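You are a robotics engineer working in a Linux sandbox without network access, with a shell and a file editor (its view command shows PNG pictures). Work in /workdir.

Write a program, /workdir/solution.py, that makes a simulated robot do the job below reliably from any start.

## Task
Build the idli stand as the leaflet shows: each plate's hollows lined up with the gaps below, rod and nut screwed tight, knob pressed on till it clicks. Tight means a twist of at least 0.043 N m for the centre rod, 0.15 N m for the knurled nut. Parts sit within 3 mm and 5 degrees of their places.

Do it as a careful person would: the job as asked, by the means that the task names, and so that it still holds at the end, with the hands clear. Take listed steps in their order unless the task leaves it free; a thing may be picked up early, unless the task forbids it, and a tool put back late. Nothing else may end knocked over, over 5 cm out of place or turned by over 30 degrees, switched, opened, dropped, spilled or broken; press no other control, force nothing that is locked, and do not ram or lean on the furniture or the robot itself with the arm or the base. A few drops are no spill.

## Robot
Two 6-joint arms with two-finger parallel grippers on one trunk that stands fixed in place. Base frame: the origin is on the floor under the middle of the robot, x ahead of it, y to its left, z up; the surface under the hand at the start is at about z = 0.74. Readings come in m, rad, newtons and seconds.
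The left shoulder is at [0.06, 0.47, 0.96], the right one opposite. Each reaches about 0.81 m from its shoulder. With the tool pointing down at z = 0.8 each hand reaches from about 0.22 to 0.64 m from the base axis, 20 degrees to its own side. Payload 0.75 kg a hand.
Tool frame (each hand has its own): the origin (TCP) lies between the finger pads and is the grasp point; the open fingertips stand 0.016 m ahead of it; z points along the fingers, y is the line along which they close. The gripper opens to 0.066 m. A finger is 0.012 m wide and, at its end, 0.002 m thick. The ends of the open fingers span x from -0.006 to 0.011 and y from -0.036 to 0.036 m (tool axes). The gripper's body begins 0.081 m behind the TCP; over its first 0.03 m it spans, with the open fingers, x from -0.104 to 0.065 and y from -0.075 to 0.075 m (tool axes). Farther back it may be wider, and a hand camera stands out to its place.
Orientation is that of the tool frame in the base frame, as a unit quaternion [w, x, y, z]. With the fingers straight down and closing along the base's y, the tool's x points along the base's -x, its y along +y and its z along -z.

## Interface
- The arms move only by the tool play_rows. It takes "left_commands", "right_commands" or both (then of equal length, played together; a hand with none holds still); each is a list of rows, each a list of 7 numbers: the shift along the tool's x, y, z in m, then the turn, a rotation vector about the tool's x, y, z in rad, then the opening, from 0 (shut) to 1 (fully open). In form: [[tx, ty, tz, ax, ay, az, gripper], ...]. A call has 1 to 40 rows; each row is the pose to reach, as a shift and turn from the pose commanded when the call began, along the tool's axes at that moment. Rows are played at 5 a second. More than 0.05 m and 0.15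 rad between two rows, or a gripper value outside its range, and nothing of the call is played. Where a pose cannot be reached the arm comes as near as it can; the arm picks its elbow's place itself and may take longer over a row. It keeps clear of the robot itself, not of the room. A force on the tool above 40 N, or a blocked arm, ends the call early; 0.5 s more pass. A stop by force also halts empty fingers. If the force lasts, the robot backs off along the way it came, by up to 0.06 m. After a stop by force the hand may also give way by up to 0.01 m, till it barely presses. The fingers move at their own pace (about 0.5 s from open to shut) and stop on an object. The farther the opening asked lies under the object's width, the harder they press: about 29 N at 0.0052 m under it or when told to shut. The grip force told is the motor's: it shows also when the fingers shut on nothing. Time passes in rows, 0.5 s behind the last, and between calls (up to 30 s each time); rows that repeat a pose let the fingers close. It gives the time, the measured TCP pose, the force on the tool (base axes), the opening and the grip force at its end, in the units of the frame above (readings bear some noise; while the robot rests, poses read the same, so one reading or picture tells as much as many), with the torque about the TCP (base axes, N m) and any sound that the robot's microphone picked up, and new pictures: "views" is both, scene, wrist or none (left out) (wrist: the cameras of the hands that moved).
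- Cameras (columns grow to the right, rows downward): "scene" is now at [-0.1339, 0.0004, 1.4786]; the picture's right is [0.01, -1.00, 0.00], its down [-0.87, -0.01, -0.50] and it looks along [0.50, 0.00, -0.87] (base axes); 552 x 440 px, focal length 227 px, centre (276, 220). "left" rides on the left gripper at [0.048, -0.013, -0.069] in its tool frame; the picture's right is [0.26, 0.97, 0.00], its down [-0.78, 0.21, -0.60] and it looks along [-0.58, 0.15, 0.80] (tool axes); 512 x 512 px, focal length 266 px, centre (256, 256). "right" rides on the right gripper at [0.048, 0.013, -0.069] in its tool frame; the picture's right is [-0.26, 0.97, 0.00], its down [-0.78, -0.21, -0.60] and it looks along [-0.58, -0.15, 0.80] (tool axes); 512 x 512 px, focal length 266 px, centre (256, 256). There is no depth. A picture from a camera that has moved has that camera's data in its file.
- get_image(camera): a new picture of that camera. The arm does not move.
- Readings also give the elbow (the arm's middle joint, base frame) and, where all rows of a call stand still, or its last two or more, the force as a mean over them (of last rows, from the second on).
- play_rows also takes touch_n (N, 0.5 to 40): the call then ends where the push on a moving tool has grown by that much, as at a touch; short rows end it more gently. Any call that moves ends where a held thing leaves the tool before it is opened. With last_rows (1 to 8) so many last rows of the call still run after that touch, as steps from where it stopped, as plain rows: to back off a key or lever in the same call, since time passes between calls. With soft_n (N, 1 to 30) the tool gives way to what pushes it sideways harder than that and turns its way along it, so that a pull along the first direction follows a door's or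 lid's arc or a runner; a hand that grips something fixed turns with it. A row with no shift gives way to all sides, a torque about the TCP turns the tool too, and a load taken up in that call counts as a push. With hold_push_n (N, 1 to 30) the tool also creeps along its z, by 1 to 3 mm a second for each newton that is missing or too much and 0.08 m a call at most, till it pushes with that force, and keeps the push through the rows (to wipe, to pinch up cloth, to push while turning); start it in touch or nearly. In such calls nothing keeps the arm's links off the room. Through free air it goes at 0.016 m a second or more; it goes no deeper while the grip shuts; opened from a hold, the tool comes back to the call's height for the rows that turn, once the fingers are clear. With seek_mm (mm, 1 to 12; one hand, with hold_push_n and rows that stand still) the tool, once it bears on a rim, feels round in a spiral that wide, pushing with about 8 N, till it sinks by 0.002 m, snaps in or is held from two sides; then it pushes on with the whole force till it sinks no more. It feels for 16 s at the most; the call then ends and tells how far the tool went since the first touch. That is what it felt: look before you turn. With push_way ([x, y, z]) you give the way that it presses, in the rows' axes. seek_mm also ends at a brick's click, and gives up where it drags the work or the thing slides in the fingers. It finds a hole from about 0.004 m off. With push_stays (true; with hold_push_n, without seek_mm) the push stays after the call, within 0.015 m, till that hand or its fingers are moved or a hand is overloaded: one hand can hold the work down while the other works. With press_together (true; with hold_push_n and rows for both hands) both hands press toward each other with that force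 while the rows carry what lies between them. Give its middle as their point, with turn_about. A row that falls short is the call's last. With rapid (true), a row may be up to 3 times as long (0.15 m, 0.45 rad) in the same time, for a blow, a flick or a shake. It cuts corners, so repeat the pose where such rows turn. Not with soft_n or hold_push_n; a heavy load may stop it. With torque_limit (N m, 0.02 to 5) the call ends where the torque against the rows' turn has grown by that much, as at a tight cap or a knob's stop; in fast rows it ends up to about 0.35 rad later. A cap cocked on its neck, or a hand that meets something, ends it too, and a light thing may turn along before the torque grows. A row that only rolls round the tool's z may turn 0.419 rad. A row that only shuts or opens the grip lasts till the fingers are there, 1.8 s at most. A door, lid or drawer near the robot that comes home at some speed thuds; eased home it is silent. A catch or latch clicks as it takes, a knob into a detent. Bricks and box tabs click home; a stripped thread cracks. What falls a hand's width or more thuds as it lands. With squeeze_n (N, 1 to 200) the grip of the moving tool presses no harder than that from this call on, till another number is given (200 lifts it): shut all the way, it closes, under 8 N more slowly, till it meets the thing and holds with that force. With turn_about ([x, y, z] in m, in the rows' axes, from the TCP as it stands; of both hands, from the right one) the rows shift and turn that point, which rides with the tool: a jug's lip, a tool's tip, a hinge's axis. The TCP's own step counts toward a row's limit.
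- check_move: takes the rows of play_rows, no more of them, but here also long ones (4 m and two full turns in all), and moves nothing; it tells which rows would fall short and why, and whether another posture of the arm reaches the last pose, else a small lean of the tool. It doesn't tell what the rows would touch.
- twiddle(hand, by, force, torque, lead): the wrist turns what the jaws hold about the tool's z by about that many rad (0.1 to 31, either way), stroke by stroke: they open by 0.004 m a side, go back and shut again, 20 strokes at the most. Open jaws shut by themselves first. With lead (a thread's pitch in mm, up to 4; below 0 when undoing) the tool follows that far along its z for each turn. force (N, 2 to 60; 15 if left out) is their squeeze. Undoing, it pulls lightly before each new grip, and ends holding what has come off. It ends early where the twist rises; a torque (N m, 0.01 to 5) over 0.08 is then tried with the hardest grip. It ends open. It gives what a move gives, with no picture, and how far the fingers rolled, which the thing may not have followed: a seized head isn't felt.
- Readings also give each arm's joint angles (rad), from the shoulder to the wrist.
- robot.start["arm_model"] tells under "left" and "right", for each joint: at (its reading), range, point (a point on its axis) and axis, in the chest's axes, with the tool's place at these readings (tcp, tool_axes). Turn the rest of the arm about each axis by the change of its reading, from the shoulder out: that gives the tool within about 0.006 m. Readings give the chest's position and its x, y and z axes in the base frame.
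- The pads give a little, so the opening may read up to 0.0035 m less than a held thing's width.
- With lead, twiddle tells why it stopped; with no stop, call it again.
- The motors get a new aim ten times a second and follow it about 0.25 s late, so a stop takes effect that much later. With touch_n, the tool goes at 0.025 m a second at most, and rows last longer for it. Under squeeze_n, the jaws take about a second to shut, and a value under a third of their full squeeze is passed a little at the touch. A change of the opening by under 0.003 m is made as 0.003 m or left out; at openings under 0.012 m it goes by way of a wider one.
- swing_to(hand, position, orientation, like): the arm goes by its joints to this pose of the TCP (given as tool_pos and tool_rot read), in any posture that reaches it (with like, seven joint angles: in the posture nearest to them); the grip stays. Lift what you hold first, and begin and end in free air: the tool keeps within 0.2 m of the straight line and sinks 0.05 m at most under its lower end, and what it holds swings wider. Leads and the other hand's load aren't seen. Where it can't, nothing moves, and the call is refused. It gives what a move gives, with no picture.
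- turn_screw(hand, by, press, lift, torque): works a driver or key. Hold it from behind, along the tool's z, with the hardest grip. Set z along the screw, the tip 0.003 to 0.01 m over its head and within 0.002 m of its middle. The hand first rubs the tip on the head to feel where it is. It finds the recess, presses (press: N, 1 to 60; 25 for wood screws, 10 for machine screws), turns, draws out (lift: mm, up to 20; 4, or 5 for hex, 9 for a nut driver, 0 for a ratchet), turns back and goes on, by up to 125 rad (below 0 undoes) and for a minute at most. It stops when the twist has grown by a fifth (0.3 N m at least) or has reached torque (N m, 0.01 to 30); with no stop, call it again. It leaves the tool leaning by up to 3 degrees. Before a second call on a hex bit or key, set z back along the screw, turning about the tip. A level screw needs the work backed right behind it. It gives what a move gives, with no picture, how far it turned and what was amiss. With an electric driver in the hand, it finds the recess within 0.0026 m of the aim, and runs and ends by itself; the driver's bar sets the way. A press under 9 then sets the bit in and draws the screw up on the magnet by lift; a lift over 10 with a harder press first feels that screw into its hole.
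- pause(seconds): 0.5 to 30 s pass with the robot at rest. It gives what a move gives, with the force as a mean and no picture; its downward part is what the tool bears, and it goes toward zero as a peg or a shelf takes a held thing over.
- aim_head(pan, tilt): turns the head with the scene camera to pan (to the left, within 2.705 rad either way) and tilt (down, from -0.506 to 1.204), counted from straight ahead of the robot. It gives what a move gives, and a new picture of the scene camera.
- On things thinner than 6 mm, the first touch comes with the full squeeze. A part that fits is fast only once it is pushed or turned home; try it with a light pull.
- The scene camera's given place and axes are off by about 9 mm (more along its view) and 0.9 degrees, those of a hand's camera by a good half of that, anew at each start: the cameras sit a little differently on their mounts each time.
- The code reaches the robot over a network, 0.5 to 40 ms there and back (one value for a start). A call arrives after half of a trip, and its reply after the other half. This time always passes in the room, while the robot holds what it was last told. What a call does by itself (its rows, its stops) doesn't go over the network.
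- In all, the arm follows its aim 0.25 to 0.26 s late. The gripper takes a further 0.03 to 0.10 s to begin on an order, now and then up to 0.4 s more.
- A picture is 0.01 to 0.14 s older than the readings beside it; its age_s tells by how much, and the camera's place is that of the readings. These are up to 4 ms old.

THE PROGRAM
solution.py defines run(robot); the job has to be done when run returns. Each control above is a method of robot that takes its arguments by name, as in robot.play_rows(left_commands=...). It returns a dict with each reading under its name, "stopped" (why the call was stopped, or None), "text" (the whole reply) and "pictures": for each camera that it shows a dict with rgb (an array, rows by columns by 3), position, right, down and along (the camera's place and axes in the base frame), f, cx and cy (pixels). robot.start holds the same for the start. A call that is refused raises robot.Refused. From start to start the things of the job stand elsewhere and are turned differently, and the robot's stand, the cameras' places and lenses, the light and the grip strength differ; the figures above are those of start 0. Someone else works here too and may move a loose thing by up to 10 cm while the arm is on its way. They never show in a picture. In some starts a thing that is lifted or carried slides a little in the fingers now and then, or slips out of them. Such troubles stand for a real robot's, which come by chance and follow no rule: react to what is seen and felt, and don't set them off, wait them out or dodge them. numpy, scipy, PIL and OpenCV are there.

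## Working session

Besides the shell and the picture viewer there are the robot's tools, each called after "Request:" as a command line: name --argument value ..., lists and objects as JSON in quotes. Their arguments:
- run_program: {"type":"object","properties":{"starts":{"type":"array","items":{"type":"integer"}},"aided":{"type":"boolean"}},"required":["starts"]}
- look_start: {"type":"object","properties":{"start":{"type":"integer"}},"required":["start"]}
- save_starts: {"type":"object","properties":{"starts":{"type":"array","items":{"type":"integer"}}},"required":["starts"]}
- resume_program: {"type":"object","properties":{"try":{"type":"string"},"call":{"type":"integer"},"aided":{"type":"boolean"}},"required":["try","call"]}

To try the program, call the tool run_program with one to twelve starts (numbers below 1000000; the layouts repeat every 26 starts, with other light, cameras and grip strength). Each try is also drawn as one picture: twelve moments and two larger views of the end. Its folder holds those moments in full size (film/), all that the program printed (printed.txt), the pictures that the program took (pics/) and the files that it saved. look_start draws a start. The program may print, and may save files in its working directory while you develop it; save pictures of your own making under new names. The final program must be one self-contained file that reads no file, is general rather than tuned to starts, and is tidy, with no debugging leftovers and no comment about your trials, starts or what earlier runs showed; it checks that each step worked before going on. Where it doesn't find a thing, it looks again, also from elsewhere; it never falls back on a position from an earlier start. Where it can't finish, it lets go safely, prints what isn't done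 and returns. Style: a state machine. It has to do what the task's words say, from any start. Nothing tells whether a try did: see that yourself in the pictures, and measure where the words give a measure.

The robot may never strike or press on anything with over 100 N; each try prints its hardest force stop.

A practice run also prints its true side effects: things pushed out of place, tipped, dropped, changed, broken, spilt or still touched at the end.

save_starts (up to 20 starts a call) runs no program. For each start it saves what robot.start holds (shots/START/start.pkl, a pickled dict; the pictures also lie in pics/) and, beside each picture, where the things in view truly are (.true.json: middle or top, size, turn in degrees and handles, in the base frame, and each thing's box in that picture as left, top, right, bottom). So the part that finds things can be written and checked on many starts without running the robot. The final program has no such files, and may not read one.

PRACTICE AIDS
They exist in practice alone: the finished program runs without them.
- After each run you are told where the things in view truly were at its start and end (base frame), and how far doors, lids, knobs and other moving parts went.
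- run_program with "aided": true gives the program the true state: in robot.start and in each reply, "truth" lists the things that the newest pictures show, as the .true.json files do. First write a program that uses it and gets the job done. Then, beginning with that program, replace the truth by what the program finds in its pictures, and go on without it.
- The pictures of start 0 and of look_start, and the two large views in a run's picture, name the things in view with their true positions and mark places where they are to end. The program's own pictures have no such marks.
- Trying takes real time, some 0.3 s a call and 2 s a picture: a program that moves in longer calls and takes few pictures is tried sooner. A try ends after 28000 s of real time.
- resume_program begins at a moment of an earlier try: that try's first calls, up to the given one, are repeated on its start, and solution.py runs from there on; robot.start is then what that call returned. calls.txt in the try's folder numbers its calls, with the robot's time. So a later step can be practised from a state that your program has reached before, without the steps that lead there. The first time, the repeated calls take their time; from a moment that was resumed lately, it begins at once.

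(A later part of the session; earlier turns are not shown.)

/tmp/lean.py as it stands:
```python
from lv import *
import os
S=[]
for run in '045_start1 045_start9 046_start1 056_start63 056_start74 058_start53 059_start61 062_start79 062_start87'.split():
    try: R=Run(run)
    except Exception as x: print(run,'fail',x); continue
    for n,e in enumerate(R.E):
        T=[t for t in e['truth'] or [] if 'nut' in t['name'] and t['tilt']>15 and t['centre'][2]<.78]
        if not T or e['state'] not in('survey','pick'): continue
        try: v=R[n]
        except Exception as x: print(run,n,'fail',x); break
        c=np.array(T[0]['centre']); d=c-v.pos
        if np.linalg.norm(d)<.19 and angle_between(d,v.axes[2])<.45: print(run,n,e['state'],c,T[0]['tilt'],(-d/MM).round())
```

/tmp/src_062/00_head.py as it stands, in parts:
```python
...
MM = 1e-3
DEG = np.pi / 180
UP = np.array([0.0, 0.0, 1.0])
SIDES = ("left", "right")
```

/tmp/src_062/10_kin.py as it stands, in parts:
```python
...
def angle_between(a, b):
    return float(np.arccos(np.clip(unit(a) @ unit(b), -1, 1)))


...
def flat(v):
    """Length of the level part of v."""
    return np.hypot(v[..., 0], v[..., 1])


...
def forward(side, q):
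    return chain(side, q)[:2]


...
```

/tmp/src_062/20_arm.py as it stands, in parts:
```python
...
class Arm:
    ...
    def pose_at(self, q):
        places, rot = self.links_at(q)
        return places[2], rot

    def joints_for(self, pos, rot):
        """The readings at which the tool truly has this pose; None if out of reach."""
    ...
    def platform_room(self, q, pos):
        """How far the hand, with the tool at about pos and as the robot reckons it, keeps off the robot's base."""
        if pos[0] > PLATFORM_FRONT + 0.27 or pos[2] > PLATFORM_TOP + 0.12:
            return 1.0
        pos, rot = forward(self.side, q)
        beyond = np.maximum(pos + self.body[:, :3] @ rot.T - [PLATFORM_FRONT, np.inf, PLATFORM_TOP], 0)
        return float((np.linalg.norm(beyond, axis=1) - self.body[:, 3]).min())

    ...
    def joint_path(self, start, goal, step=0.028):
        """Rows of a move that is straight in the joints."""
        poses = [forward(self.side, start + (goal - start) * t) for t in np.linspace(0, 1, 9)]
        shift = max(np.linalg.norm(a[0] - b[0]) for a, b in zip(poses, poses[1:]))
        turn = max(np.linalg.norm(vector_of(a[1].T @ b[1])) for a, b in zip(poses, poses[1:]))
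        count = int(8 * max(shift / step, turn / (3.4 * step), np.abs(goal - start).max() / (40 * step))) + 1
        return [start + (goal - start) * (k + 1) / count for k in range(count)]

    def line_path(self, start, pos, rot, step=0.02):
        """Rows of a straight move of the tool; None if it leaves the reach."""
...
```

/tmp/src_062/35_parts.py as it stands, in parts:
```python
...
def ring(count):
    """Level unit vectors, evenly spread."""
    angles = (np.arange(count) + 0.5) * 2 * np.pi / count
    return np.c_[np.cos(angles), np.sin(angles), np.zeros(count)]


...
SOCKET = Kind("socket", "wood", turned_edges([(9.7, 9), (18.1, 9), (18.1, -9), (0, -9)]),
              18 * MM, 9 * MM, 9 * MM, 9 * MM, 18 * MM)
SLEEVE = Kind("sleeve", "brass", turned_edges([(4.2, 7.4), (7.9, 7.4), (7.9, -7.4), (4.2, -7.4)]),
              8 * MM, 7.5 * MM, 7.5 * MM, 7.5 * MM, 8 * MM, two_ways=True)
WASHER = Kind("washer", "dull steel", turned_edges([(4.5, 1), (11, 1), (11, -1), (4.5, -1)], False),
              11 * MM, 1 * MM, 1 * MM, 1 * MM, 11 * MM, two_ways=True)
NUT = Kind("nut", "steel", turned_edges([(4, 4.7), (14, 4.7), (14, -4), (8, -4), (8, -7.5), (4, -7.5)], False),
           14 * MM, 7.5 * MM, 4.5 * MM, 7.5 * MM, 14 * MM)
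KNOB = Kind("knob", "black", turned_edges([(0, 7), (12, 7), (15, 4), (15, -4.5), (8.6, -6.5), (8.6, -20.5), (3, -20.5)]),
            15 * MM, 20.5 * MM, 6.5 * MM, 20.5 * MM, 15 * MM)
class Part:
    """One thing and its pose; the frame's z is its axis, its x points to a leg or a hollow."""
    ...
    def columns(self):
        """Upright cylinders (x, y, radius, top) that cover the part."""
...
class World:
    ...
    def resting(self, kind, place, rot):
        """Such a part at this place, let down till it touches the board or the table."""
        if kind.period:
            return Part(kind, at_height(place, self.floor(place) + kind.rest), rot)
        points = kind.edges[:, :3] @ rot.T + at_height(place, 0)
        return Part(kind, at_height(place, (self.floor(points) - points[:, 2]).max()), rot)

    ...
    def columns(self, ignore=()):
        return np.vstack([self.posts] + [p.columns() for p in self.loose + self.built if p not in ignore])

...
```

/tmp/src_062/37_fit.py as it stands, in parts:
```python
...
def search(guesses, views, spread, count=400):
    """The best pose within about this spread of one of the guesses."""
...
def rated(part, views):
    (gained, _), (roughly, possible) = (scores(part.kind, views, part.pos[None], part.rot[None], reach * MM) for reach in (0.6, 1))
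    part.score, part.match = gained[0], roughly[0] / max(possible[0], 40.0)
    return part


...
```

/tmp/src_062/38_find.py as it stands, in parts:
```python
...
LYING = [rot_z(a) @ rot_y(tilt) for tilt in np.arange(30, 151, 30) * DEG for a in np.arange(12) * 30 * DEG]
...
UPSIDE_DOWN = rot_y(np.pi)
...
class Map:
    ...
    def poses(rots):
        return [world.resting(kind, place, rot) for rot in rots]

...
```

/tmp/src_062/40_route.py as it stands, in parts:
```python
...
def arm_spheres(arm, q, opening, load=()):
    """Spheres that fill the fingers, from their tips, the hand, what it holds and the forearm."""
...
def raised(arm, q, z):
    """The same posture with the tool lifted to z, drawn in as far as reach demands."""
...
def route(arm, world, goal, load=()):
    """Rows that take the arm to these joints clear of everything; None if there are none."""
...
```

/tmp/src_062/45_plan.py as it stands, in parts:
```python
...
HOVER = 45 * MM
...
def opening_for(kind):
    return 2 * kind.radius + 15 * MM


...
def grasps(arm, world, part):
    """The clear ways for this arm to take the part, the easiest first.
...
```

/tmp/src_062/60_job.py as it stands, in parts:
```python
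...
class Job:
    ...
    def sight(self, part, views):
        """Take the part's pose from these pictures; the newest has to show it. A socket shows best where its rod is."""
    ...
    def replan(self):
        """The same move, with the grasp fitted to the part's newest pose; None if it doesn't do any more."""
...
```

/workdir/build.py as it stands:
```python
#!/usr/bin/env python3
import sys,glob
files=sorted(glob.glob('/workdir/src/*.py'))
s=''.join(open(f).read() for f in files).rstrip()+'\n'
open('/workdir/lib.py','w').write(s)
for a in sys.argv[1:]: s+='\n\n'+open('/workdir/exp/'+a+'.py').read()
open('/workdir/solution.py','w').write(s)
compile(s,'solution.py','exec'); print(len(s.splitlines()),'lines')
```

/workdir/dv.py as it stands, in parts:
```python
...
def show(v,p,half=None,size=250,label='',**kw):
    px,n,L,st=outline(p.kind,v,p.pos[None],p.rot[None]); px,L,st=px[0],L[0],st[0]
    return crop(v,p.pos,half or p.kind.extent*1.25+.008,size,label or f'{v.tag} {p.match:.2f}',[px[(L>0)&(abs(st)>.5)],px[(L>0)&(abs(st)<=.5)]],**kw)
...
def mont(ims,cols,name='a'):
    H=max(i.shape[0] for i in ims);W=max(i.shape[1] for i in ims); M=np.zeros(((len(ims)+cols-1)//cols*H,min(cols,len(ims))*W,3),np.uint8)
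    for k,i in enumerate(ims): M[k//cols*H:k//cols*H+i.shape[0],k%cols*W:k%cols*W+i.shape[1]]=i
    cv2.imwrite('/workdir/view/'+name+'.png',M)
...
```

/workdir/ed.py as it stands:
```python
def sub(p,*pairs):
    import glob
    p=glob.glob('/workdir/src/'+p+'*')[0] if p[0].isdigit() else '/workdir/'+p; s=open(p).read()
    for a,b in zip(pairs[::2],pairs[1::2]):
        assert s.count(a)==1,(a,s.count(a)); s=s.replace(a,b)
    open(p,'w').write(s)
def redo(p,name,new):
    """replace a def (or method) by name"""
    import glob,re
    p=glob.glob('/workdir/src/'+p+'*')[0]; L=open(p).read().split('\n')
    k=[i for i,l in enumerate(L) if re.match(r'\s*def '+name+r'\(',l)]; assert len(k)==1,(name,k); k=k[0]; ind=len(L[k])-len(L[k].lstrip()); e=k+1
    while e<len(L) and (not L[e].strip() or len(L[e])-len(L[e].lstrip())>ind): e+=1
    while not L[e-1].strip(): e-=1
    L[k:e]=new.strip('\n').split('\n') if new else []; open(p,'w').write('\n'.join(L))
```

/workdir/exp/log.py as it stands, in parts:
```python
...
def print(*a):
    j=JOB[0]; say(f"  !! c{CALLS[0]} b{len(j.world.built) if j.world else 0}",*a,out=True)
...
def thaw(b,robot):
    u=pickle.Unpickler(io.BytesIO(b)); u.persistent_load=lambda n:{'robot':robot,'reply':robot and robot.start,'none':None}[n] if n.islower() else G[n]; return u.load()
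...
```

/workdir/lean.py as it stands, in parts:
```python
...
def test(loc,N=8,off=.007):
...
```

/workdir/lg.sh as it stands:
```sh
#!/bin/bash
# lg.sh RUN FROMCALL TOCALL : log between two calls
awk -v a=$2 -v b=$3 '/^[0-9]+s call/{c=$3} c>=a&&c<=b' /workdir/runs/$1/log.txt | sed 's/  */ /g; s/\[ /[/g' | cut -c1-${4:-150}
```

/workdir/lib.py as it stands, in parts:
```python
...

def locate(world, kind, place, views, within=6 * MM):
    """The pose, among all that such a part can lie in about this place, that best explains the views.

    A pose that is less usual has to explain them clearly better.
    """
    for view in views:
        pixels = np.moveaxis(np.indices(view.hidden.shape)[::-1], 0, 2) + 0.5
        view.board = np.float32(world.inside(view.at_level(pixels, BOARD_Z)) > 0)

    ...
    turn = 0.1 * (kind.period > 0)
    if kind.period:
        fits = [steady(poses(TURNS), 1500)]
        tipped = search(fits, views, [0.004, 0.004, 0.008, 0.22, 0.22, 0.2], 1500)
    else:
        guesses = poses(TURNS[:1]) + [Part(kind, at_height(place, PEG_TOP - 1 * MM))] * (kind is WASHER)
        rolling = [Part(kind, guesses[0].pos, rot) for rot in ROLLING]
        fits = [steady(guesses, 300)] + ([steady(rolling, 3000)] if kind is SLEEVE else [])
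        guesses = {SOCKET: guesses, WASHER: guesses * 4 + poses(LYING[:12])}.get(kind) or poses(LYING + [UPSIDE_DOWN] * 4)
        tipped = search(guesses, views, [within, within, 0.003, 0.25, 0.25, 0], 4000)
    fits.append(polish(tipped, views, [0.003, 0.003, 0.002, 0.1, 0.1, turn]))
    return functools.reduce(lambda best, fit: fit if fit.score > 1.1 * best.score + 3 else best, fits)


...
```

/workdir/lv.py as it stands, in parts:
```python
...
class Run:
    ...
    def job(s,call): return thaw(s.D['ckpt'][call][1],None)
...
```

```bash
cd /workdir && cat > /tmp/t.py <<'E'
from ed import *
sub('38','''        guesses = {SOCKET: guesses, WASHER: guesses * 4 + poses(LYING[:12])}.get(kind) or poses(LYING + [UPSIDE_DOWN] * 4)
        tipped = search(guesses, views, [within, within, 0.003, 0.25, 0.25, 0], 4000)
''','''        guesses = {SOCKET: guesses, WASHER: guesses * 4 + poses(LYING[:12]), SLEEVE: poses(LYING + [UPSIDE_DOWN] * 4)}.get(kind)
        tipped = search(guesses, views, [within, within, 0.003, 0.25, 0.25, 0], 4000) if guesses else leaning_fit(world, kind, place, views)
''')
sub('38','''def locate(world''','''def leaning_fit(world, kind, place, views):
    """The nut or the knob as it may lean or lie about this place; each way up gets a search of its own."""
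    spots = place + np.vstack([np.zeros(3), ring(6) * 5 * MM, ring(12) * 10 * MM])
    ways = [search([world.resting(kind, spot, rot) for spot in spots for rot in rots], views, [0.003, 0.003, 0.002, 0.25, 0.25, 0], 4000)
            for rots in (LYING[:24], LYING[24:36], LYING[36:] + [UPSIDE_DOWN] * 4)]
    return search([max(ways, key=lambda part: part.score)], views, [0.005, 0.005, 0.005, 0.08, 0.08, 0], 1500)


def locate(world''')
E
python3 - < /tmp/t.py && ./build.py log && cat > /tmp/t.py <<'E'
from lean import *
test(locate,N=6)
E
cat > /tmp/t2.py <<'E'
from lv import *
for run in sorted(glob.glob('runs/062_*'))+sorted(glob.glob('runs/056_*')):
    run=run[5:]; R=Run(run); prev=None; out=[]
    for n,e in enumerate(R.E):
        if e['state']!='pick': prev=None; continue
        j=thaw(e['job'],None); p=j.plan.part
        if p.kind not in (NUT,KNOB) or (j.world.built and j.plan.final and j.witness is not j.arms[SIDES.index(e['side'])]): continue
        v=R[n]; V=[v] if prev is None else [prev,v]; prev=prev or v
        s=locate(v.job.world,p.kind,p.pos,V); m=rated(s,V[-1:]).match
        T=[t for t in e['truth'] if p.kind.name in t['name']]
        if T: out.append('%s%d %.1f t%.0f/%d m%.2f'%(p.kind.name[0],len(V),flat(s.pos-T[0]['centre'])/MM,angle_between(s.axis,UP)/DEG,T[0]['tilt'],m))
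    print(run,' | '.join(out),flush=True)
E
(OMP_NUM_THREADS=1 python3 - < /tmp/t.py > /tmp/o1.txt &  OMP_NUM_THREADS=1 timeout 560 python3 - < /tmp/t2.py > /tmp/o2.txt; wait); cat /tmp/o1.txt /tmp/o2.txt
```

```text
2341 lines
045_start1 (16, 17) 1/59 1/58 1/59 1/57 1/59 1/60
046_start1 (16, 17) 2/58 1/58 2/58 1/57 2/57 2/59
046_start1 (101,) 2/38 149/21 1/20 1/21 3/38 2/38
046_start1 (101, 102) 2/58 1/41 1/42 2/57 1/42 1/40
058_start53 (16, 17) 3/55 3/53 3/53 3/54 3/53 3/54
062_start79 (16, 17) 1/60 1/60 1/60 1/61 1/60 1/60
062_start79 (82,) 3/20 3/21 3/21 2/20 3/22 2/20
062_start79 (82, 83) 2/58 2/58 2/60 2/58 2/59 2/58
056_start63 (16, 17) 1/68 1/68 1/70 2/69 2/69 2/68
056_start63 (88,) 4/34 3/37 4/37 4/35 4/37 4/37
056_start63 (88, 89) 3/72 3/74 3/72 3/68 3/71 3/70
056_start74 (18, 19) 1/122 1/120 1/121 2/127 1/121 1/120
056_start74 (101,) 2/26 74/19 74/18 1/21 75/19 75/20
056_start74 (101, 102) 3/88 7/43 3/91 3/87 4/87 3/88
062_start87 (16, 17) 1/33 1/47 1/46 1/47 1/34 1/45
062_start87 (87,) 2/23 3/25 2/24 2/26 2/25 2/25
045_start9 (93, 94) 2/75 2/57 2/74 2/55 2/58 2/57
bad 5 of 102 3.1s each
062_start127 n1 5.8 t0/0 m0.75 | n2 5.8 t0/0 m0.01 | n1 10.3 t0/0 m0.71 | n1 7.2 t0/0 m0.77 | n2 7.1 t0/0 m0.35 | k1 8.4 t0/0 m0.52 | k2 8.5 t0/0 m0.58
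062_start79 n1 3.0 t49/46 m0.61 | n2 2.5 t48/46 m0.71 | n1 1.5 t75/90 m0.40 | n2 1.9 t96/90 m0.35 | n1 2.4 t88/90 m0.65 | n2 2.9 t90/90 m0.64 | k1 1.0 t0/0 m0.55 | k2 1.0 t0/0 m0.53
062_start83 n1 0.6 t0/0 m0.28 | n2 0.6 t0/0 m0.21 | k1 1.1 t0/0 m0.60 | k2 1.0 t0/0 m0.52
062_start85 n1 6.6 t0/0 m0.56 | n2 6.6 t0/0 m0.56 | k1 3.8 t0/0 m0.64 | k2 3.7 t0/0 m0.39
062_start86 n1 2.8 t0/0 m0.83 | n2 2.9 t0/0 m0.85 | k1 2.4 t0/0 m0.76 | k2 2.5 t0/0 m0.34
062_start87 n1 7.2 t92/90 m0.53 | n2 7.1 t91/90 m0.65 | k1 6.1 t0/0 m0.56 | k2 6.4 t0/0 m0.56
062_start90 n1 3.8 t0/0 m0.95 | n2 4.0 t0/0 m0.63 | k1 2.8 t0/0 m0.53 | k2 2.9 t0/0 m0.34
062_start91 n1 8.1 t0/0 m0.84 | n2 8.1 t0/0 m0.84 | k1 9.0 t0/0 m0.68 | k2 8.8 t0/0 m0.41
062_start93 n1 0.4 t0/0 m0.95 | n2 0.7 t0/0 m0.96 | k1 1.1 t0/0 m0.70 | k2 1.0 t0/0 m0.44
062_start94 n1 4.3 t0/0 m0.87 | n2 4.3 t0/0 m0.82 | k1 4.5 t177/180 m0.46 | k2 5.2 t178/180 m0.46 | k1 10.7 t92/90 m0.54 | k2 11.3 t90/90 m0.39
062_start97 n1 1.2 t0/0 m0.86 | n2 1.3 t0/0 m0.85 | k1 1.8 t0/0 m0.54 | k2 1.7 t0/0 m0.46
062_start98 n1 3.5 t0/0 m0.98 | n2 3.4 t0/0 m0.59 | k1 2.8 t0/0 m0.46 | k2 2.8 t0/0 m0.47
056_start26 n1 2.3 t0/0 m0.97 | n2 2.3 t0/0 m0.84 | k1 2.3 t0/0 m0.40 | k2 1.9 t0/0 m0.48
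056_start29 n1 0.5 t0/0 m0.93 | n2 0.5 t0/0 m0.74 | k1 0.6 t0/0 m0.63 | k2 0.7 t0/0 m0.44
056_start30 n1 10.3 t0/0 m0.93 | n2 10.6 t0/0 m0.90 | k1 10.7 t0/0 m0.59 | k2 10.8 t0/0 m0.48
056_start44 n1 2.9 t0/0 m0.83 | n2 3.2 t0/0 m0.83 | k1 4.4 t0/0 m0.60 | k2 4.4 t0/0 m0.38
056_start47 n1 3.7 t0/0 m0.95 | n2 3.6 t0/0 m0.80 | k1 3.8 t0/0 m0.68 | k2 3.8 t0/0 m0.57 | n1 5.2 t0/0 m0.95 | n2 5.1 t0/0 m0.78 | k1 5.2 t0/0 m0.74 | k2 5.2 t0/0 m0.52
056_start50 n1 5.2 t0/0 m0.86 | n2 4.8 t0/0 m0.90 | k1 4.8 t0/0 m0.41 | k2 4.7 t0/0 m0.42
056_start51 n1 5.7 t0/0 m0.65 | n2 5.6 t0/0 m0.74 | k1 6.7 t0/0 m0.41 | k2 6.7 t0/0 m0.40
056_start54 n1 2.7 t0/0 m0.70 | n2 2.5 t0/0 m0.77 | k1 5.9 t0/0 m0.51 | k2 6.0 t0/0 m0.43
056_start58 n1 4.1 t0/0 m0.89 | n2 4.3 t0/0 m0.77 | n1 3.8 t0/0 m0.93 | n2 3.6 t0/0 m0.83 | k1 3.7 t177/180 m0.54 | k2 3.8 t178/180 m0.45 | k1 10.9 t90/90 m0.52 | k2 10.6 t90/90 m0.46
056_start63 n1 2.1 t44/44 m0.69 | n2 2.3 t45/44 m0.67 | k1 0.9 t0/0 m0.76 | k2 0.9 t0/0 m0.48
056_start74 n1 3.7 t57/29 m0.32 | n2 7.4 t26/29 m0.80 | k1 8.3 t0/0 m0.55 | k2 8.1 t0/0 m0.47
056_start75 
```

```bash
cd /workdir && ./lg.sh 062_start127 725 800 200 | grep -v "pic\|found\|settle" | head -50; cat src/40_route.py
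```

```text
1561s call 759 CHOOSE built 13
 plan right nut [526.8 7.7 759.6] y0 m0.01 pitch 0.39 cost 1.9 
1561s call 759 PICK built 13
 stand plate [370.7 -77.1 909.3] y62 m0.60 ERR [-1.3 5.9] dy1 tt0 z[0.891, 0.915] mis0.0
 saw nut [525.4 12. 759.5] y0 m0.71 ERR [-2.6 10. ] tt0 z[0.752, 0.764]
 !! c763 b13 PICK: no clear way for the right arm
1580s call 763 RECOVER built 13
1584s call 765 SURVEY built 13
# ------------------------------------------------------------------ routes

VIEW_RAY = unit(np.array([0.0, -0.45, 1.0]))  # where in the picture the fingers hide least


def arm_spheres(arm, q, opening, load=()):
    """Spheres that fill the fingers, from their tips, the hand, what it holds and the forearm."""
    (elbow, wrist, pos), rot = arm.links_at(q)
    fingers = [[x, sign * (opening / 2 + y), z, r] for x, y, z, r in FINGER_BODY for sign in (-1, 1)]
    local = np.vstack([fingers, arm.body, *load])
    forearm = [[*(wrist + (elbow - wrist) * t), 0.045] for t in np.linspace(0, 1, 7)]
    return np.vstack([np.c_[pos + local[:, :3] @ rot.T, local[:, 3]], forearm])


def raised(arm, q, z):
    """The same posture with the tool lifted to z, drawn in as far as reach demands."""
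    pos, rot = arm.pose_at(q)
    inward = unit(at_height(SHOULDER[arm.side] - pos, 0))
    for back in np.arange(0, 0.2, 0.015):
        lifted = arm.joints_for(at_height(pos, max(z, pos[2])) + inward * back, rot)
        if lifted is not None and np.abs(lifted - q)[3:].max() < 1.5:
            return lifted
    lifted = q.copy()
    lifted[1] -= max(z - pos[2], 0) / flat(pos - SHOULDER[arm.side])
    return lifted


def route(arm, world, goal, load=()):
    """Rows that take the arm to these joints clear of everything; None if there are none."""
    columns = world.columns()

    def room(q):
        if q is not arm.aim and arm.platform_room(q, forward(arm.side, q)[0]) < 0:
            return -1.0
        return world.room(arm_spheres(arm, q, max(arm.opening, arm.gap), load), columns)

    def leg(start, end):
        if np.abs(end - start).max() < 1e-3:
            return []
        return arm.line_path(start, *arm.pose_at(end), step=0.028) or arm.joint_path(start, end)

    def way_out(q, z):
        """From q up to the height z: at once, or else after a first step up or back."""
        pos, rot = arm.pose_at(q)
        least = min(room(q) - 3 * MM, 0.012)
        for step in (None, 0.05 * UP, -0.03 * rot[:, 2], -0.06 * rot[:, 2]):
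            drawn = q if step is None else arm.joints_for(pos + step, rot)
            if drawn is not None:
                rows = leg(q, drawn) + leg(drawn, raised(arm, drawn, z))
                if all(room(row) > least for row in rows):
                    return [q] + rows
        return None

    for z in (0.0, 0.85, 0.9, 0.96, 1.02, 1.08, 1.14, 1.2):
        rise, sink = way_out(arm.aim, z), way_out(goal, z)
        if rise and sink:
            across = arm.joint_path(rise[-1], sink[-1])
            wanted = 0.025 if z or len(across) > 3 else min(room(arm.aim) - 3 * MM, room(goal) - 3 * MM, 0.025)
            if all(room(q) > wanted for q in across[:-1]):
                return rise[1:] + across + sink[-2::-1]
    return None


def travel(arm, world, goal, load=()):
    if arm.drift > 12:
        arm.sync()
    path = route(arm, world, goal, load)
    if path is None:
        raise Trouble("no clear way for the %s arm" % arm.side)
    arm.trim[:] = 0
    arm.follow(path)
    arm.learn()


def viewpoints(arm, world, target, distance, lowest=35 * DEG):
    """Clear postures that look at the target, each with the direction of its view."""
    place, axes = arm.camera_in_tool()
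    outward, columns, found = bearing(target - SHOULDER[arm.side]), world.columns(), []
    for yaw in outward + np.arange(-1.5, 1.51, 0.25):
        for tilt in (-0.15, 0.05, 0.25, 0.45, 0.65):
            rot = tool_rot(yaw, tilt)
            ray = rot @ (VIEW_RAY @ axes)
            q = arm.joints_for(target - ray * distance - rot @ place, rot)
            if (q is not None and -ray[2] > np.sin(lowest)
                    and world.room(arm_spheres(arm, q, FULL_OPENING), columns) > 0.02):
                found.append((q, ray))
    return found
```

```bash
cd /workdir && cat src/45_plan.py
```

```text
# ----------------------------------------------------------------- grasping

ORDER = [FOOT, ROD] + [PLATE, SLEEVE] * 5 + [WASHER, NUT, KNOB]
ROD_TOP = 0.205                              # over the board, with the rod screwed home
COLLAR_TOP = 0.038
TIP_LENGTH = 12 * MM                         # of the rod's plain tip, above its thread
THREAD_RUN = 7.5 * MM                        # from where a thread catches till it is home
KNOB_DEPTH = 9 * MM                          # how far the knob slips over the tip before it has to be pressed
PITCHES = np.arange(-24, 25) * 0.13          # of the tool against a part's axis
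AZIMUTHS = np.arange(36) * 10 * DEG
HOVER = 45 * MM
COLLAR_TURN = 0.9                            # the most that the rod is turned in one grasp of its collar


def carried(hold, pos, rot):
    """Where a part that is held like this lies at this pose of the tool."""
    return Part(hold.kind, pos + rot @ hold.pos, rot @ hold.rot)


def hold_of(part, pos, rot):
    """The part in the frame of a tool that closes on it: centred, and square to the pads."""
    place, axes = rot.T @ (part.pos - pos), rot.T @ part.rot
    if part.kind.two_ways and axes[2, 2] > 0:
        axes = axes @ UPSIDE_DOWN
    square = rot_y(np.arctan2(axes[0, 2], axes[2, 2]))
    if part.kind.period:
        square = turn_onto(axes[:, 2], square[:, 2]) @ axes
    return Part(part.kind, place * [1, 0, 1], square)


def hanging(hold):
    """The hold once the rod has swung down between the pads of a tool that leans a little."""
    rot = tool_rot(0, 0.3).T
    return Part(ROD, GRIP + rot @ hold.rot.T @ (hold.pos - GRIP) * [1, 0, 1], rot)


def tool_for(hold, goal):
    """The pose of the tool that brings a held part to the goal."""
    rot = goal.rot @ hold.rot.T
    return goal.pos - rot @ hold.pos, rot


def opening_for(kind):
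    return 2 * kind.radius + 15 * MM


def effort(arm, world, columns, pos, rot, rises, opening, slack=0.0):
    """What it costs to work at this pose and to rise from it; infinite where the arm can't or would touch."""
    postures = []
    for rise in rises:
        q = arm.joints_for(pos + rise * UP, rot)
        if q is None or (postures and np.abs(q - postures[-1]).max() > 1.0):
            return np.inf
        postures.append(q)
    spheres = arm_spheres(arm, postures[0], opening)
    tips = world.room(spheres[:4], columns)
    body = min(world.room(spheres[4:], columns), arm.platform_room(postures[0], pos) - 4 * MM)
    if tips + slack < 0 or body + slack < 4 * MM:
        return np.inf
    _, _, elbow, twist, bend, roll = np.abs(postures).T
    strain = (3 * np.maximum(0.8 - elbow, 0) + 4 * np.maximum(0.7 - bend, 0) + 0.3 * twist
              + 0.1 * roll + 2 * np.maximum(roll - 2.4, 0))
    return strain.max() + 0.5 * ramp(tips, 4 * MM, 0) + ramp(body, 15 * MM, 4 * MM) + 0.5 * (rot[2, 0] > 0.1)


@dataclass
class Plan:
    """How an arm takes a part, and the pose that it is to bring it to."""
    arm: Arm
    part: Part
    pos: np.ndarray
    rot: np.ndarray
    cost: float
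    goal: Part = None
    goals: list = None                       # all the poses that would do
    rise: float = HOVER                      # the height that the part comes down from
    final: bool = True

    @property
    def hold(self):
        hold = hold_of(self.part, self.pos, self.rot)
        return hanging(hold) if self.part.fallen and self.final else hold


def grasps(arm, world, part):
    """The clear ways for this arm to take the part, the easiest first.

    Beside the board's edge, the fingers keep a little away from it. Where there is no clear way,
    the part is taken nearer its top; one that lies may also be taken askew, as the pads square it up,
    and the rod at another place along it.
    """
    kind, columns, found = part.kind, world.columns(ignore=[part]), []
    lean = part.rot.T @ UP
    rises = (0, HOVER + 15 * MM * (kind is ROD))
    beside = not kind.period and -0.02 < world.inside(part.pos) < 0
    shifts = np.array([3.5] if kind.period else [1.5, 3.0, 4.5])[:, None] * MM * UP + beside * 3 * MM * world.outward(part.pos)
    shifts = [shift + part.axis * way * MM for way in ((0, 14, -14, -28) if part.fallen else (0,)) for shift in shifts]
    skews = [[0.0]] + [[-0.15, 0.15], [-0.3, 0.3]] * int(abs(lean[2]) < 0.5)
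    for extra, (pair, shift) in enumerate(itertools.product(skews, shifts)):
        for azimuth in AZIMUTHS + bearing(lean):
            if abs(heading(azimuth + np.pi / 2) @ lean) > 0.15:
                continue
            for skew, pitch in itertools.product(pair, PITCHES[(PITCHES > -0.1) & (PITCHES < 1)] if kind.period else PITCHES):
                rot = rot_z(skew) @ part.rot @ tool_rot(azimuth, pitch)
                if rot[2, 2] < -0.45:
                    pos = part.pos + shift - rot[:, 1] * (rot[:, 1] @ shift) - rot @ GRIP
                    cost = effort(arm, world, columns, pos, rot, rises, opening_for(kind)) + extra
                    cost += 4 * max(abs(pitch - 0.1) - 0.2, 0) * (kind is ROD and not part.fallen)    # to keep its collar in sight
                    if cost < np.inf:
                        found.append(Plan(arm, part, pos, rot, cost + world.misgiving(pos, rot)))
        if found:
            break
    return sorted(found, key=lambda plan: plan.cost)


def turned(goal):
    """The poses of a part that all fill the same place."""
    turns = np.arange(3) * goal.kind.period if goal.kind.period else AZIMUTHS
    return [Part(goal.kind, goal.pos, rot_z(turn) @ goal.rot) for turn in turns]


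def placing(arm, world, hold, goals, rise=HOVER, ignore=(), slack=0.0):
    """Among these poses the one that the held part is brought down to most easily, and the cost."""
    columns, best = world.columns(ignore), (np.inf, None)
    for goal in goals:
        pos, rot = tool_for(hold, goal)
        rises = np.linspace(0, rise, 2 + int(rise / 0.06))
        cost = effort(arm, world, columns, pos, rot, rises, opening_for(hold.kind), slack)
        if cost < best[0]:
            best = cost, goal
    return best


def cheapest(world, options, goals, rise=HOVER):
    """Among these grasps the one that makes for the easiest move to one of the goals; None if none does."""
    known, best = {}, None
    for plan in sorted(options, key=lambda plan: plan.cost):
        if best is not None and plan.cost > best.cost:
            break
        hold = plan.hold
        key = plan.arm, tuple(hold.rot.round(2).flat)
        if key not in known:
            known[key] = placing(plan.arm, world, hold, goals, rise, [plan.part])
        cost, goal = known[key]
        if goal is not None and (best is None or plan.cost + cost < best.cost):
            best = Plan(plan.arm, plan.part, plan.pos, plan.rot, plan.cost + cost, goal, goals, rise)
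    return best


def swinging_grasp(arms, world, part, turns):
    """The easiest way to take a part of the stand from which the arm can swing it round by each of these turns."""
    options = [plan for arm in arms for plan in grasps(arm, world, part)]
    for plan in options:
        swung = [Part(part.kind, part.pos, rot_z(turn) @ plan.rot @ plan.hold.rot) for turn in turns]
        plan.cost += max(placing(plan.arm, world, plan.hold, [goal], 0.01, [part])[0] for goal in swung)
        plan.cost += 2 * abs(plan.rot[2, 2] + 0.6)
    plan = min(options, key=lambda plan: plan.cost, default=None)
    if plan is None or plan.cost == np.inf:
        raise Trouble("there is no way to turn the %s" % part.kind.name)
    return plan


# ----------------------------------------------------------------- planning

def seat(built, kind):
    """The pose in which the next part first rests on the stand, and how far above it the rod ends."""
    foot = built[0]
    if kind is ROD:
        return Part(kind, at_height(foot.pos, BOARD_Z + FOOT.rest + FOOT.above + ROD.below)), 0.0
    top = BOARD_Z + ROD_TOP
    stack = BOARD_Z + COLLAR_TOP + sum(part.kind.below + part.kind.above for part in built[2:])
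    bottom = {NUT: stack + THREAD_RUN, KNOB: top - KNOB_DEPTH}.get(kind, stack)
    plates = sum(part.kind is PLATE for part in built)
    return Part(kind, at_height(foot.pos, bottom + kind.below), rot_z(foot.yaw + (plates + 1) * 60 * DEG)), top - bottom


def board_grid(world, step=0.01):
    grid = np.mgrid[-0.16:0.161:step, -0.42:0.421:step].reshape(2, -1).T
    return at_height(world.board, BOARD_Z) + grid @ rot_z(world.board[2]).T[:2]


def gaps(points, columns):
    """How far each point lies from the nearest of these columns."""
    return (flat(points[:, None, :2] - columns[:, :2]) - columns[:, 2]).min(1, initial=1.0)


def keep_off(kind):
    """How far from the stand's axis a loose part has to lie to be picked up later."""
    return PLATE.extent + kind.extent + (6 if kind.period else 20) * MM


def choose_site(arms, world):
    """Where to build: one arm must work there from straight above, and the other must reach it."""
    points = board_grid(world)
    reach = np.array([flat(points - SHOULDER[arm.side]) for arm in arms])
    near, far = reach.min(0), reach.max(0)
    cost = (200 * np.maximum(near - 0.535, 0) + 15 * np.maximum(near - 0.5, 0) + 60 * np.maximum(far - 0.72, 0)
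            + 10 * np.maximum(far - 0.66, 0) + 0.7 * (reach.argmin(0) > 0))
    for part in world.loose:
        lack = keep_off(part.kind) - flat(points - part.pos)
        if part.kind not in (FOOT, ROD):
            cost += (lack > 0) * {WASHER: 50, PLATE: 8}.get(part.kind, 1) + 0.4 * ramp(lack, -0.04, 0)
    fixed = np.vstack([world.posts] + [part.columns() for part in world.loose if part.kind in (ROD, WASHER)])
    for point in points[np.argsort(cost)[:300]]:
        feet = stances(world, FOOT, point, 0.0)[:12]
        room = [min(world.inside(legs).min() - 4 * MM, gaps(legs, fixed).min() - 8 * MM) - legs[0, 2]
                for legs in (foot.columns() for foot in feet)]
        if max(room) > 0 and gaps(point[None], fixed)[0] > 0.04:
            return feet[np.argmax(room)]
    raise Trouble("there is no room for the stand")


def crowds(part, site):
    """Whether the part lies where the stand is to be."""
    return part.kind not in (FOOT, ROD) and flat(part.pos - site.pos) < keep_off(part.kind) - 3 * MM


def cramped(arms, world, part, site):
    """Whether the stand, once it is built, will keep the hands from the part."""
    if world.built or part.kind in (FOOT, ROD) or flat(part.pos - site.pos) > 0.25:
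        return False
    later = copy.copy(world)
    later.posts = np.vstack([world.posts, [*site.pos[:2], PLATE.extent, BOARD_Z + ROD_TOP - 0.04]])
    later.loose = [other for other in world.loose if other.kind not in (FOOT, ROD)]
    return all(len(grasps(arm, later, part)) < 8 for arm in arms)


def spare_spots(arm, world, part, site):
    """Free places on the board for this part, the handiest for this arm first."""
    points = board_grid(world, 0.02)
    room = np.minimum(gaps(points, world.columns(ignore=[part])) - 10 * MM, world.inside(points) - 10 * MM) - part.kind.extent
    clear = flat(points - site.pos) - keep_off(part.kind) - 0.02
    cost = (np.abs(flat(points - SHOULDER[arm.side]) - 0.46) + 2 * np.maximum(0.05 - room, 0)
            + np.maximum(0.08 - clear, 0) + 0.2 * flat(points - part.pos))
    spots = []
    for k in np.argsort(cost):
        if min(room[k], clear[k]) > 0 and all(flat(points[k] - spot) > 0.05 for spot in spots) and len(spots) < 4:
            spots.append(points[k])
    return spots


def stances(world, kind, spot, tilt):
    """The poses in which such a part can rest on this spot, tipped over by tilt."""
    stance = world.resting(kind, spot, rot_y(tilt))
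    pos = stance.pos + 4 * MM * UP * (kind is WASHER)      # the fingertips reach below the washer
    return [Part(kind, pos, rot_z(a) @ stance.rot) for a in AZIMUTHS]


def resting_tilts(kind):
    """How far a part may be tipped over when it is put down, the best first."""
    return np.array([0] if kind.period or kind is WASHER else [92, -92] if kind is ROD else [0, 90, -90, 180]) * DEG


def put_aside(arms, world, part, site, useful, anyway=True):
    """A plan that sets the part down elsewhere, as upright as it can, and if it can such that it is useful there."""
    options = {arm: grasps(arm, world, part) for arm in arms}
    others = copy.copy(world)
    others.loose = [other for other in world.loose if other is not part]
    fallback = None
    for tilt in resting_tilts(part.kind):
        for arm in sorted(arms, key=lambda arm: flat(part.pos - SHOULDER[arm.side])):
            for spot in spare_spots(arm, world, part, site) if options[arm] else ():
                plan = cheapest(world, options[arm], stances(world, part.kind, spot, tilt))
                if plan is not None:
                    plan.final, fallback = False, fallback or plan
                    if useful(others, plan.goal):
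                        return plan
    return fallback if anyway else None


def clearing_plan(arms, world, site):
    """A plan that moves a part that is in the stand's way; None if there is nothing to be done."""
    def roomy(others, moved):
        return not cramped(arms, others, moved, site)

    for part in world.loose:
        if crowds(part, site) or (part.kind is not PLATE and cramped(arms, world, part, site)):
            plan = put_aside(arms, world, part, site, roomy, anyway=crowds(part, site))
            if plan is not None:
                return plan
    return None


def freeing_plan(arms, world, parts, site):
    """A plan that takes away the nearest neighbour of these parts; None if none lies near enough to be in the way."""
    def distance(other):
        return min(gaps(part.pos[None], other.columns())[0] for part in parts if part is not other)

    others = [part for part in world.loose if part.kind not in (ROD, WASHER) and [part] != parts]
    plans = (put_aside(arms, world, other, site, lambda *_: True) for other in sorted(others, key=distance) if distance(other) < 0.05)
    return next(filter(None, plans), None)


def way_down(world, plan, hold, site):
    """A plan that puts the held part down on a free place, as upright as it can, or else where it came from."""
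    arm, part = plan.arm, plan.part
    choices = (stances(world, part.kind, spot, tilt) for tilt in resting_tilts(part.kind)
               for spot in spare_spots(arm, world, part, site))
    goals = next((goals for goals in choices if placing(arm, world, hold, goals)[1]), None)
    goals = goals or [Part(part.kind, part.pos, rot_z(a) @ carried(hold, plan.pos, plan.rot).rot) for a in AZIMUTHS]
    return Plan(arm, part, plan.pos, plan.rot, 0.0, goals[0], goals, final=False)


def fetch_plan(arms, world, parts, goal, rise, site):
    """How to bring one of these parts to the goal, or first to a better place; None if there is no way."""
    def direct(world, parts):
        options = [plan for part in parts for arm in arms for plan in grasps(arm, world, part)]
        for plan in options:
            plan.cost += 3 * ramp(flat(plan.part.pos - site.pos), 0.15, 0.25)    # the nearest first, while the stand is low
        return cheapest(world, options, turned(goal), rise + HOVER)

    plan = direct(world, parts)
    for part in parts:
        plan = plan or put_aside(arms, world, part, site, lambda others, moved: direct(others, [moved]))
    return plan
```

```bash
cd /workdir && cat > /tmp/t.py <<'E'
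from lv import *
R=Run('062_start127')
n=[k for k,e in enumerate(R.E) if e['call']==763][-1]; v=R[n]; j=v.job; arm=v.arm; w=j.world
j.sight(j.plan.part,[v]); plan=j.replan(); print(plan.pos,plan.rot[:,2],plan.cost)
arm.opening=opening_for(NUT)+20*MM
goal=arm.joints_for(plan.pos+HOVER*UP,plan.rot); print(goal,arm.aim)
col=w.columns()
def room(q): return (round(arm.platform_room(q, forward(arm.side, q)[0]),3),round(w.room(arm_spheres(arm,q,max(arm.opening,arm.gap)),col),3))
print(room(goal),room(arm.aim),route(arm,w,goal) is not None)
for z in (0.0, 0.85, 0.9, 0.96, 1.02, 1.08, 1.14, 1.2):
    a,b=raised(arm,arm.aim,z),raised(arm,goal,z)
    print(z,[room(q)[1] for q in (arm.line_path(arm.aim,*arm.pose_at(a),step=.028) or arm.joint_path(arm.aim,a))],'|',[room(q)[1] for q in arm.joint_path(a,b)],'|',[room(q)[1] for q in (arm.line_path(goal,*arm.pose_at(b),step=.028) or arm.joint_path(goal,b))])
E
OMP_NUM_THREADS=1 python3 - < /tmp/t.py | sed 's/np.float64//g'
```

```text
Traceback (most recent call last):
  File "<stdin>", line 4, in <module>
AttributeError: 'NoneType' object has no attribute 'pos'
```

```bash
cd /workdir && cat > /tmp/t.py <<'E'
from lv import *
R=Run('062_start127')
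n=[k for k,e in enumerate(R.E) if e['call']==763][-1]; v=R[n]; j=v.job; arm=v.arm; w=j.world
print(j.plan.part.pos/MM, j.plan.pos/MM, j.plan.rot[:,2],[ (p.kind.name,(p.pos/MM).round()) for p in w.loose], w.built[0].pos/MM)
j.plan.part.pos=np.array([525.4,12,759.5])*MM
print(len(grasps(arm,w,j.plan.part)))
plan=j.replan(); print(plan.pos,plan.rot[:,2],plan.cost)
arm.opening=opening_for(NUT)+20*MM
goal=arm.joints_for(plan.pos+HOVER*UP,plan.rot); print(goal,arm.aim)
col=w.columns()
def room(q): return (round(arm.platform_room(q, forward(arm.side, q)[0]),3),round(w.room(arm_spheres(arm,q,max(arm.opening,arm.gap)),col),3))
print(room(goal),room(arm.aim),route(arm,w,goal) is not None)
for z in (0.0, 0.85, 0.9, 0.96, 1.02, 1.08, 1.14, 1.2):
    a,b=raised(arm,arm.aim,z),raised(arm,goal,z)
    print(z,[room(q)[1] for q in (arm.line_path(arm.aim,*arm.pose_at(a),step=.028) or arm.joint_path(arm.aim,a))],'|',[room(q)[1] for q in arm.joint_path(a,b)],'|',[room(q)[1] for q in (arm.line_path(goal,*arm.pose_at(b),step=.028) or arm.joint_path(goal,b))])
E
OMP_NUM_THREADS=1 python3 - < /tmp/t.py | sed 's/np.float64//g'; grep -n "c76[0-9]\|c75[0-9]" runs/062_start127/log.txt; grep -n "pic" runs/062_start127/log.txt | sed -n '88,100p'
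```

```text
[526.84   7.69 759.56] [526.3    6.91 772.56] [ 0.22  0.31 -0.92] [('nut', array([527.,   8., 760.])), ('knob', array([ 552., -112.,  772.]))] [370.73 -77.09 774.  ]
0
467:  !! c763 b13 PICK: no clear way for the right arm
412:    pic 87 r
419:    pic 88 r
429:    pic 89 r
434:    pic 90 l
436:    pic 91 l
438:    pic 92 l
442:    pic 93 l
443:    pic 94 l
444:    pic 95 l
445:    pic 96 l
446:    pic 97 l
447:    pic 98 l
448:    pic 99 lTraceback (most recent call last):
  File "<stdin>", line 7, in <module>
AttributeError: 'NoneType' object has no attribute 'pos'
```

```bash
cd /workdir && sed -n '428,470p' runs/062_start127/log.txt | grep -v found | cut -c1-150; cat > /tmp/t.py <<'E'
from lv import *
R=Run('062_start127')
for k,e in enumerate(R.E):
    if 755<e['call']<768: print(k,e['call'],e['side'],e['state'])
n=[k for k,e in enumerate(R.E) if e['call']==763][-1]; v=R[n]; j=v.job; arm=v.arm; w=j.world
j.plan.part.pos=np.array([525.4,12,759.5])*MM
print(arm.side,j.plan.arm.side,len(grasps(arm,w,j.plan.part)),arm.drift)
print(w.posts/MM)
E
OMP_NUM_THREADS=1 python3 - < /tmp/t.py | sed 's/np.float64//g'
```

```text
1445s call 710 INSPECT built 13
    pic 89 r
    stand plate [370.7 -77.2 909.1] y62 m0.73  ERR [-1.3  5.8] dy1 tt0 z[0.891, 0.915] mis0.0
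1448s call 713 CHOOSE built 13
    plan left nut [525.6   8.5 760.2] y0 m0.66 pitch 0.52 cost 1.0 
1448s call 713 PICK built 13
    pic 90 l
    stand plate [369.8 -77.8 909.5] y62 m0.33  ERR [-2.2  5.2] dy1 tt0 z[0.891, 0.915] mis0.0
    pic 91 l
    saw nut [526.8   7.7 759.6] y0 m0.75  ERR [-1.2  5.7] tt0 z[0.752, 0.764]
    pic 92 l
  !! c721 b13 PICK: the nut is not where it was
1472s call 721 RECOVER built 13
1476s call 723 SURVEY built 13
    pic 93 l
    pic 94 l
    pic 95 l
    pic 96 l
    pic 97 l
    pic 98 l
    pic 99 l
    pic 100 l
    pic 101 r
    pic 102 r
    pic 103 r
    pic 104 r
    pic 105 r
    pic 106 r
    pic 107 r
    pic 108 r
1561s call 759 CHOOSE built 13
    plan right nut [526.8   7.7 759.6] y0 m0.01 pitch 0.39 cost 1.9 
1561s call 759 PICK built 13
    pic 109 r
    stand plate [370.7 -77.1 909.3] y62 m0.60  ERR [-1.3  5.9] dy1 tt0 z[0.891, 0.915] mis0.0
    pic 110 r
    saw nut [525.4  12.  759.5] y0 m0.71  ERR [-2.6 10. ] tt0 z[0.752, 0.764]
  !! c763 b13 PICK: no clear way for the right arm
1580s call 763 RECOVER built 13
1584s call 765 SURVEY built 13
    pic 111 r
107 756 right survey
108 759 right survey
109 761 right pick
110 763 right pick
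111 767 right survey
right right 0 6
[[ 799.51  -19.36   20.   1030.  ]
 [ 755.13   -4.42   20.   1030.  ]
 [ 724.76   10.85   20.   1030.  ]
 [ 724.37   26.85   20.   1030.  ]
 [ 723.99   42.84   20.   1030.  ]
 [ 727.6    58.94   20.   1030.  ]
 [ 731.22   75.03   20.   1030.  ]
 [ 736.83   91.17   20.   1030.  ]
 [ 740.44  107.26   20.   1030.  ]
 [ 746.06  123.4    20.   1030.  ]
 [ 749.67  139.49   20.   1030.  ]
 [ 755.28  155.63   20.   1030.  ]
 [ 760.9   171.77   20.   1030.  ]
 [ 764.51  187.86   20.   1030.  ]
 [ 770.13  204.     20.   1030.  ]
 [ 773.74  220.09   20.   1030.  ]
 [ 779.35  236.23   20.   1030.  ]
 [ 784.97  252.37   20.   1030.  ]
 [ 788.58  268.46   20.   1030.  ]
 [ 794.19  284.6    20.   1030.  ]
 [ 799.81  300.74   20.   1030.  ]
 [ 805.42  316.88   20.   1030.  ]
 [ 490.96 -166.34    4.    764.  ]
 [ 392.89 -164.7     4.    764.  ]
 [ 378.04  203.05    4.    764.  ]
 [ 394.09 -214.68    4.    764.  ]
 [ 500.49 -230.13    4.    764.  ]
 [ 417.28  151.98    4.    764.  ]
 [ 395.25 -262.67    4.    764.  ]
 [ 579.99 -208.21    4.    764.  ]
 [ 384.73   91.18   18.    770.  ]]
```

```bash
cd /workdir && cat > /tmp/t.py <<'E'
from lv import *
import lv
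R=Run('062_start127')
v=R[110]; j=v.job; arm=v.arm; w=j.world; p=j.plan.part
for d in ([0,0,0],[.05,0,0],[0,.05,0],[-.05,0,0],[0,-.05,0],[0,0,.05],[0,0,-.05],[1.4,-4.3,0]):
    p.pos=(np.array([525.4,12,759.5])+d)*MM
    g=grasps(arm,w,p); print(d,len(g),[round(x.cost,1) for x in g[:3]])
print(p.rot)
ims=[show(R[91],p,size=400),show(R[92],Part(NUT,np.array([526.8,7.7,759.6])*MM),size=400),cv2.resize(R[92].rgb[...,::-1],(400,400))]
mont(ims,3)
E
OMP_NUM_THREADS=1 python3 - < /tmp/t.py | sed 's/np.float64//g'
```

```text
[0, 0, 0] 0 []
[0.05, 0, 0] 0 []
[0, 0.05, 0] 0 []
[-0.05, 0, 0] 0 []
[0, -0.05, 0] 0 []
[0, 0, 0.05] 0 []
[0, 0, -0.05] 0 []
[1.4, -4.3, 0] 1 [(1.2)]
[[ 1. -0. -0.]
 [ 0.  1.  0.]
 [ 0. -0.  1.]]
```

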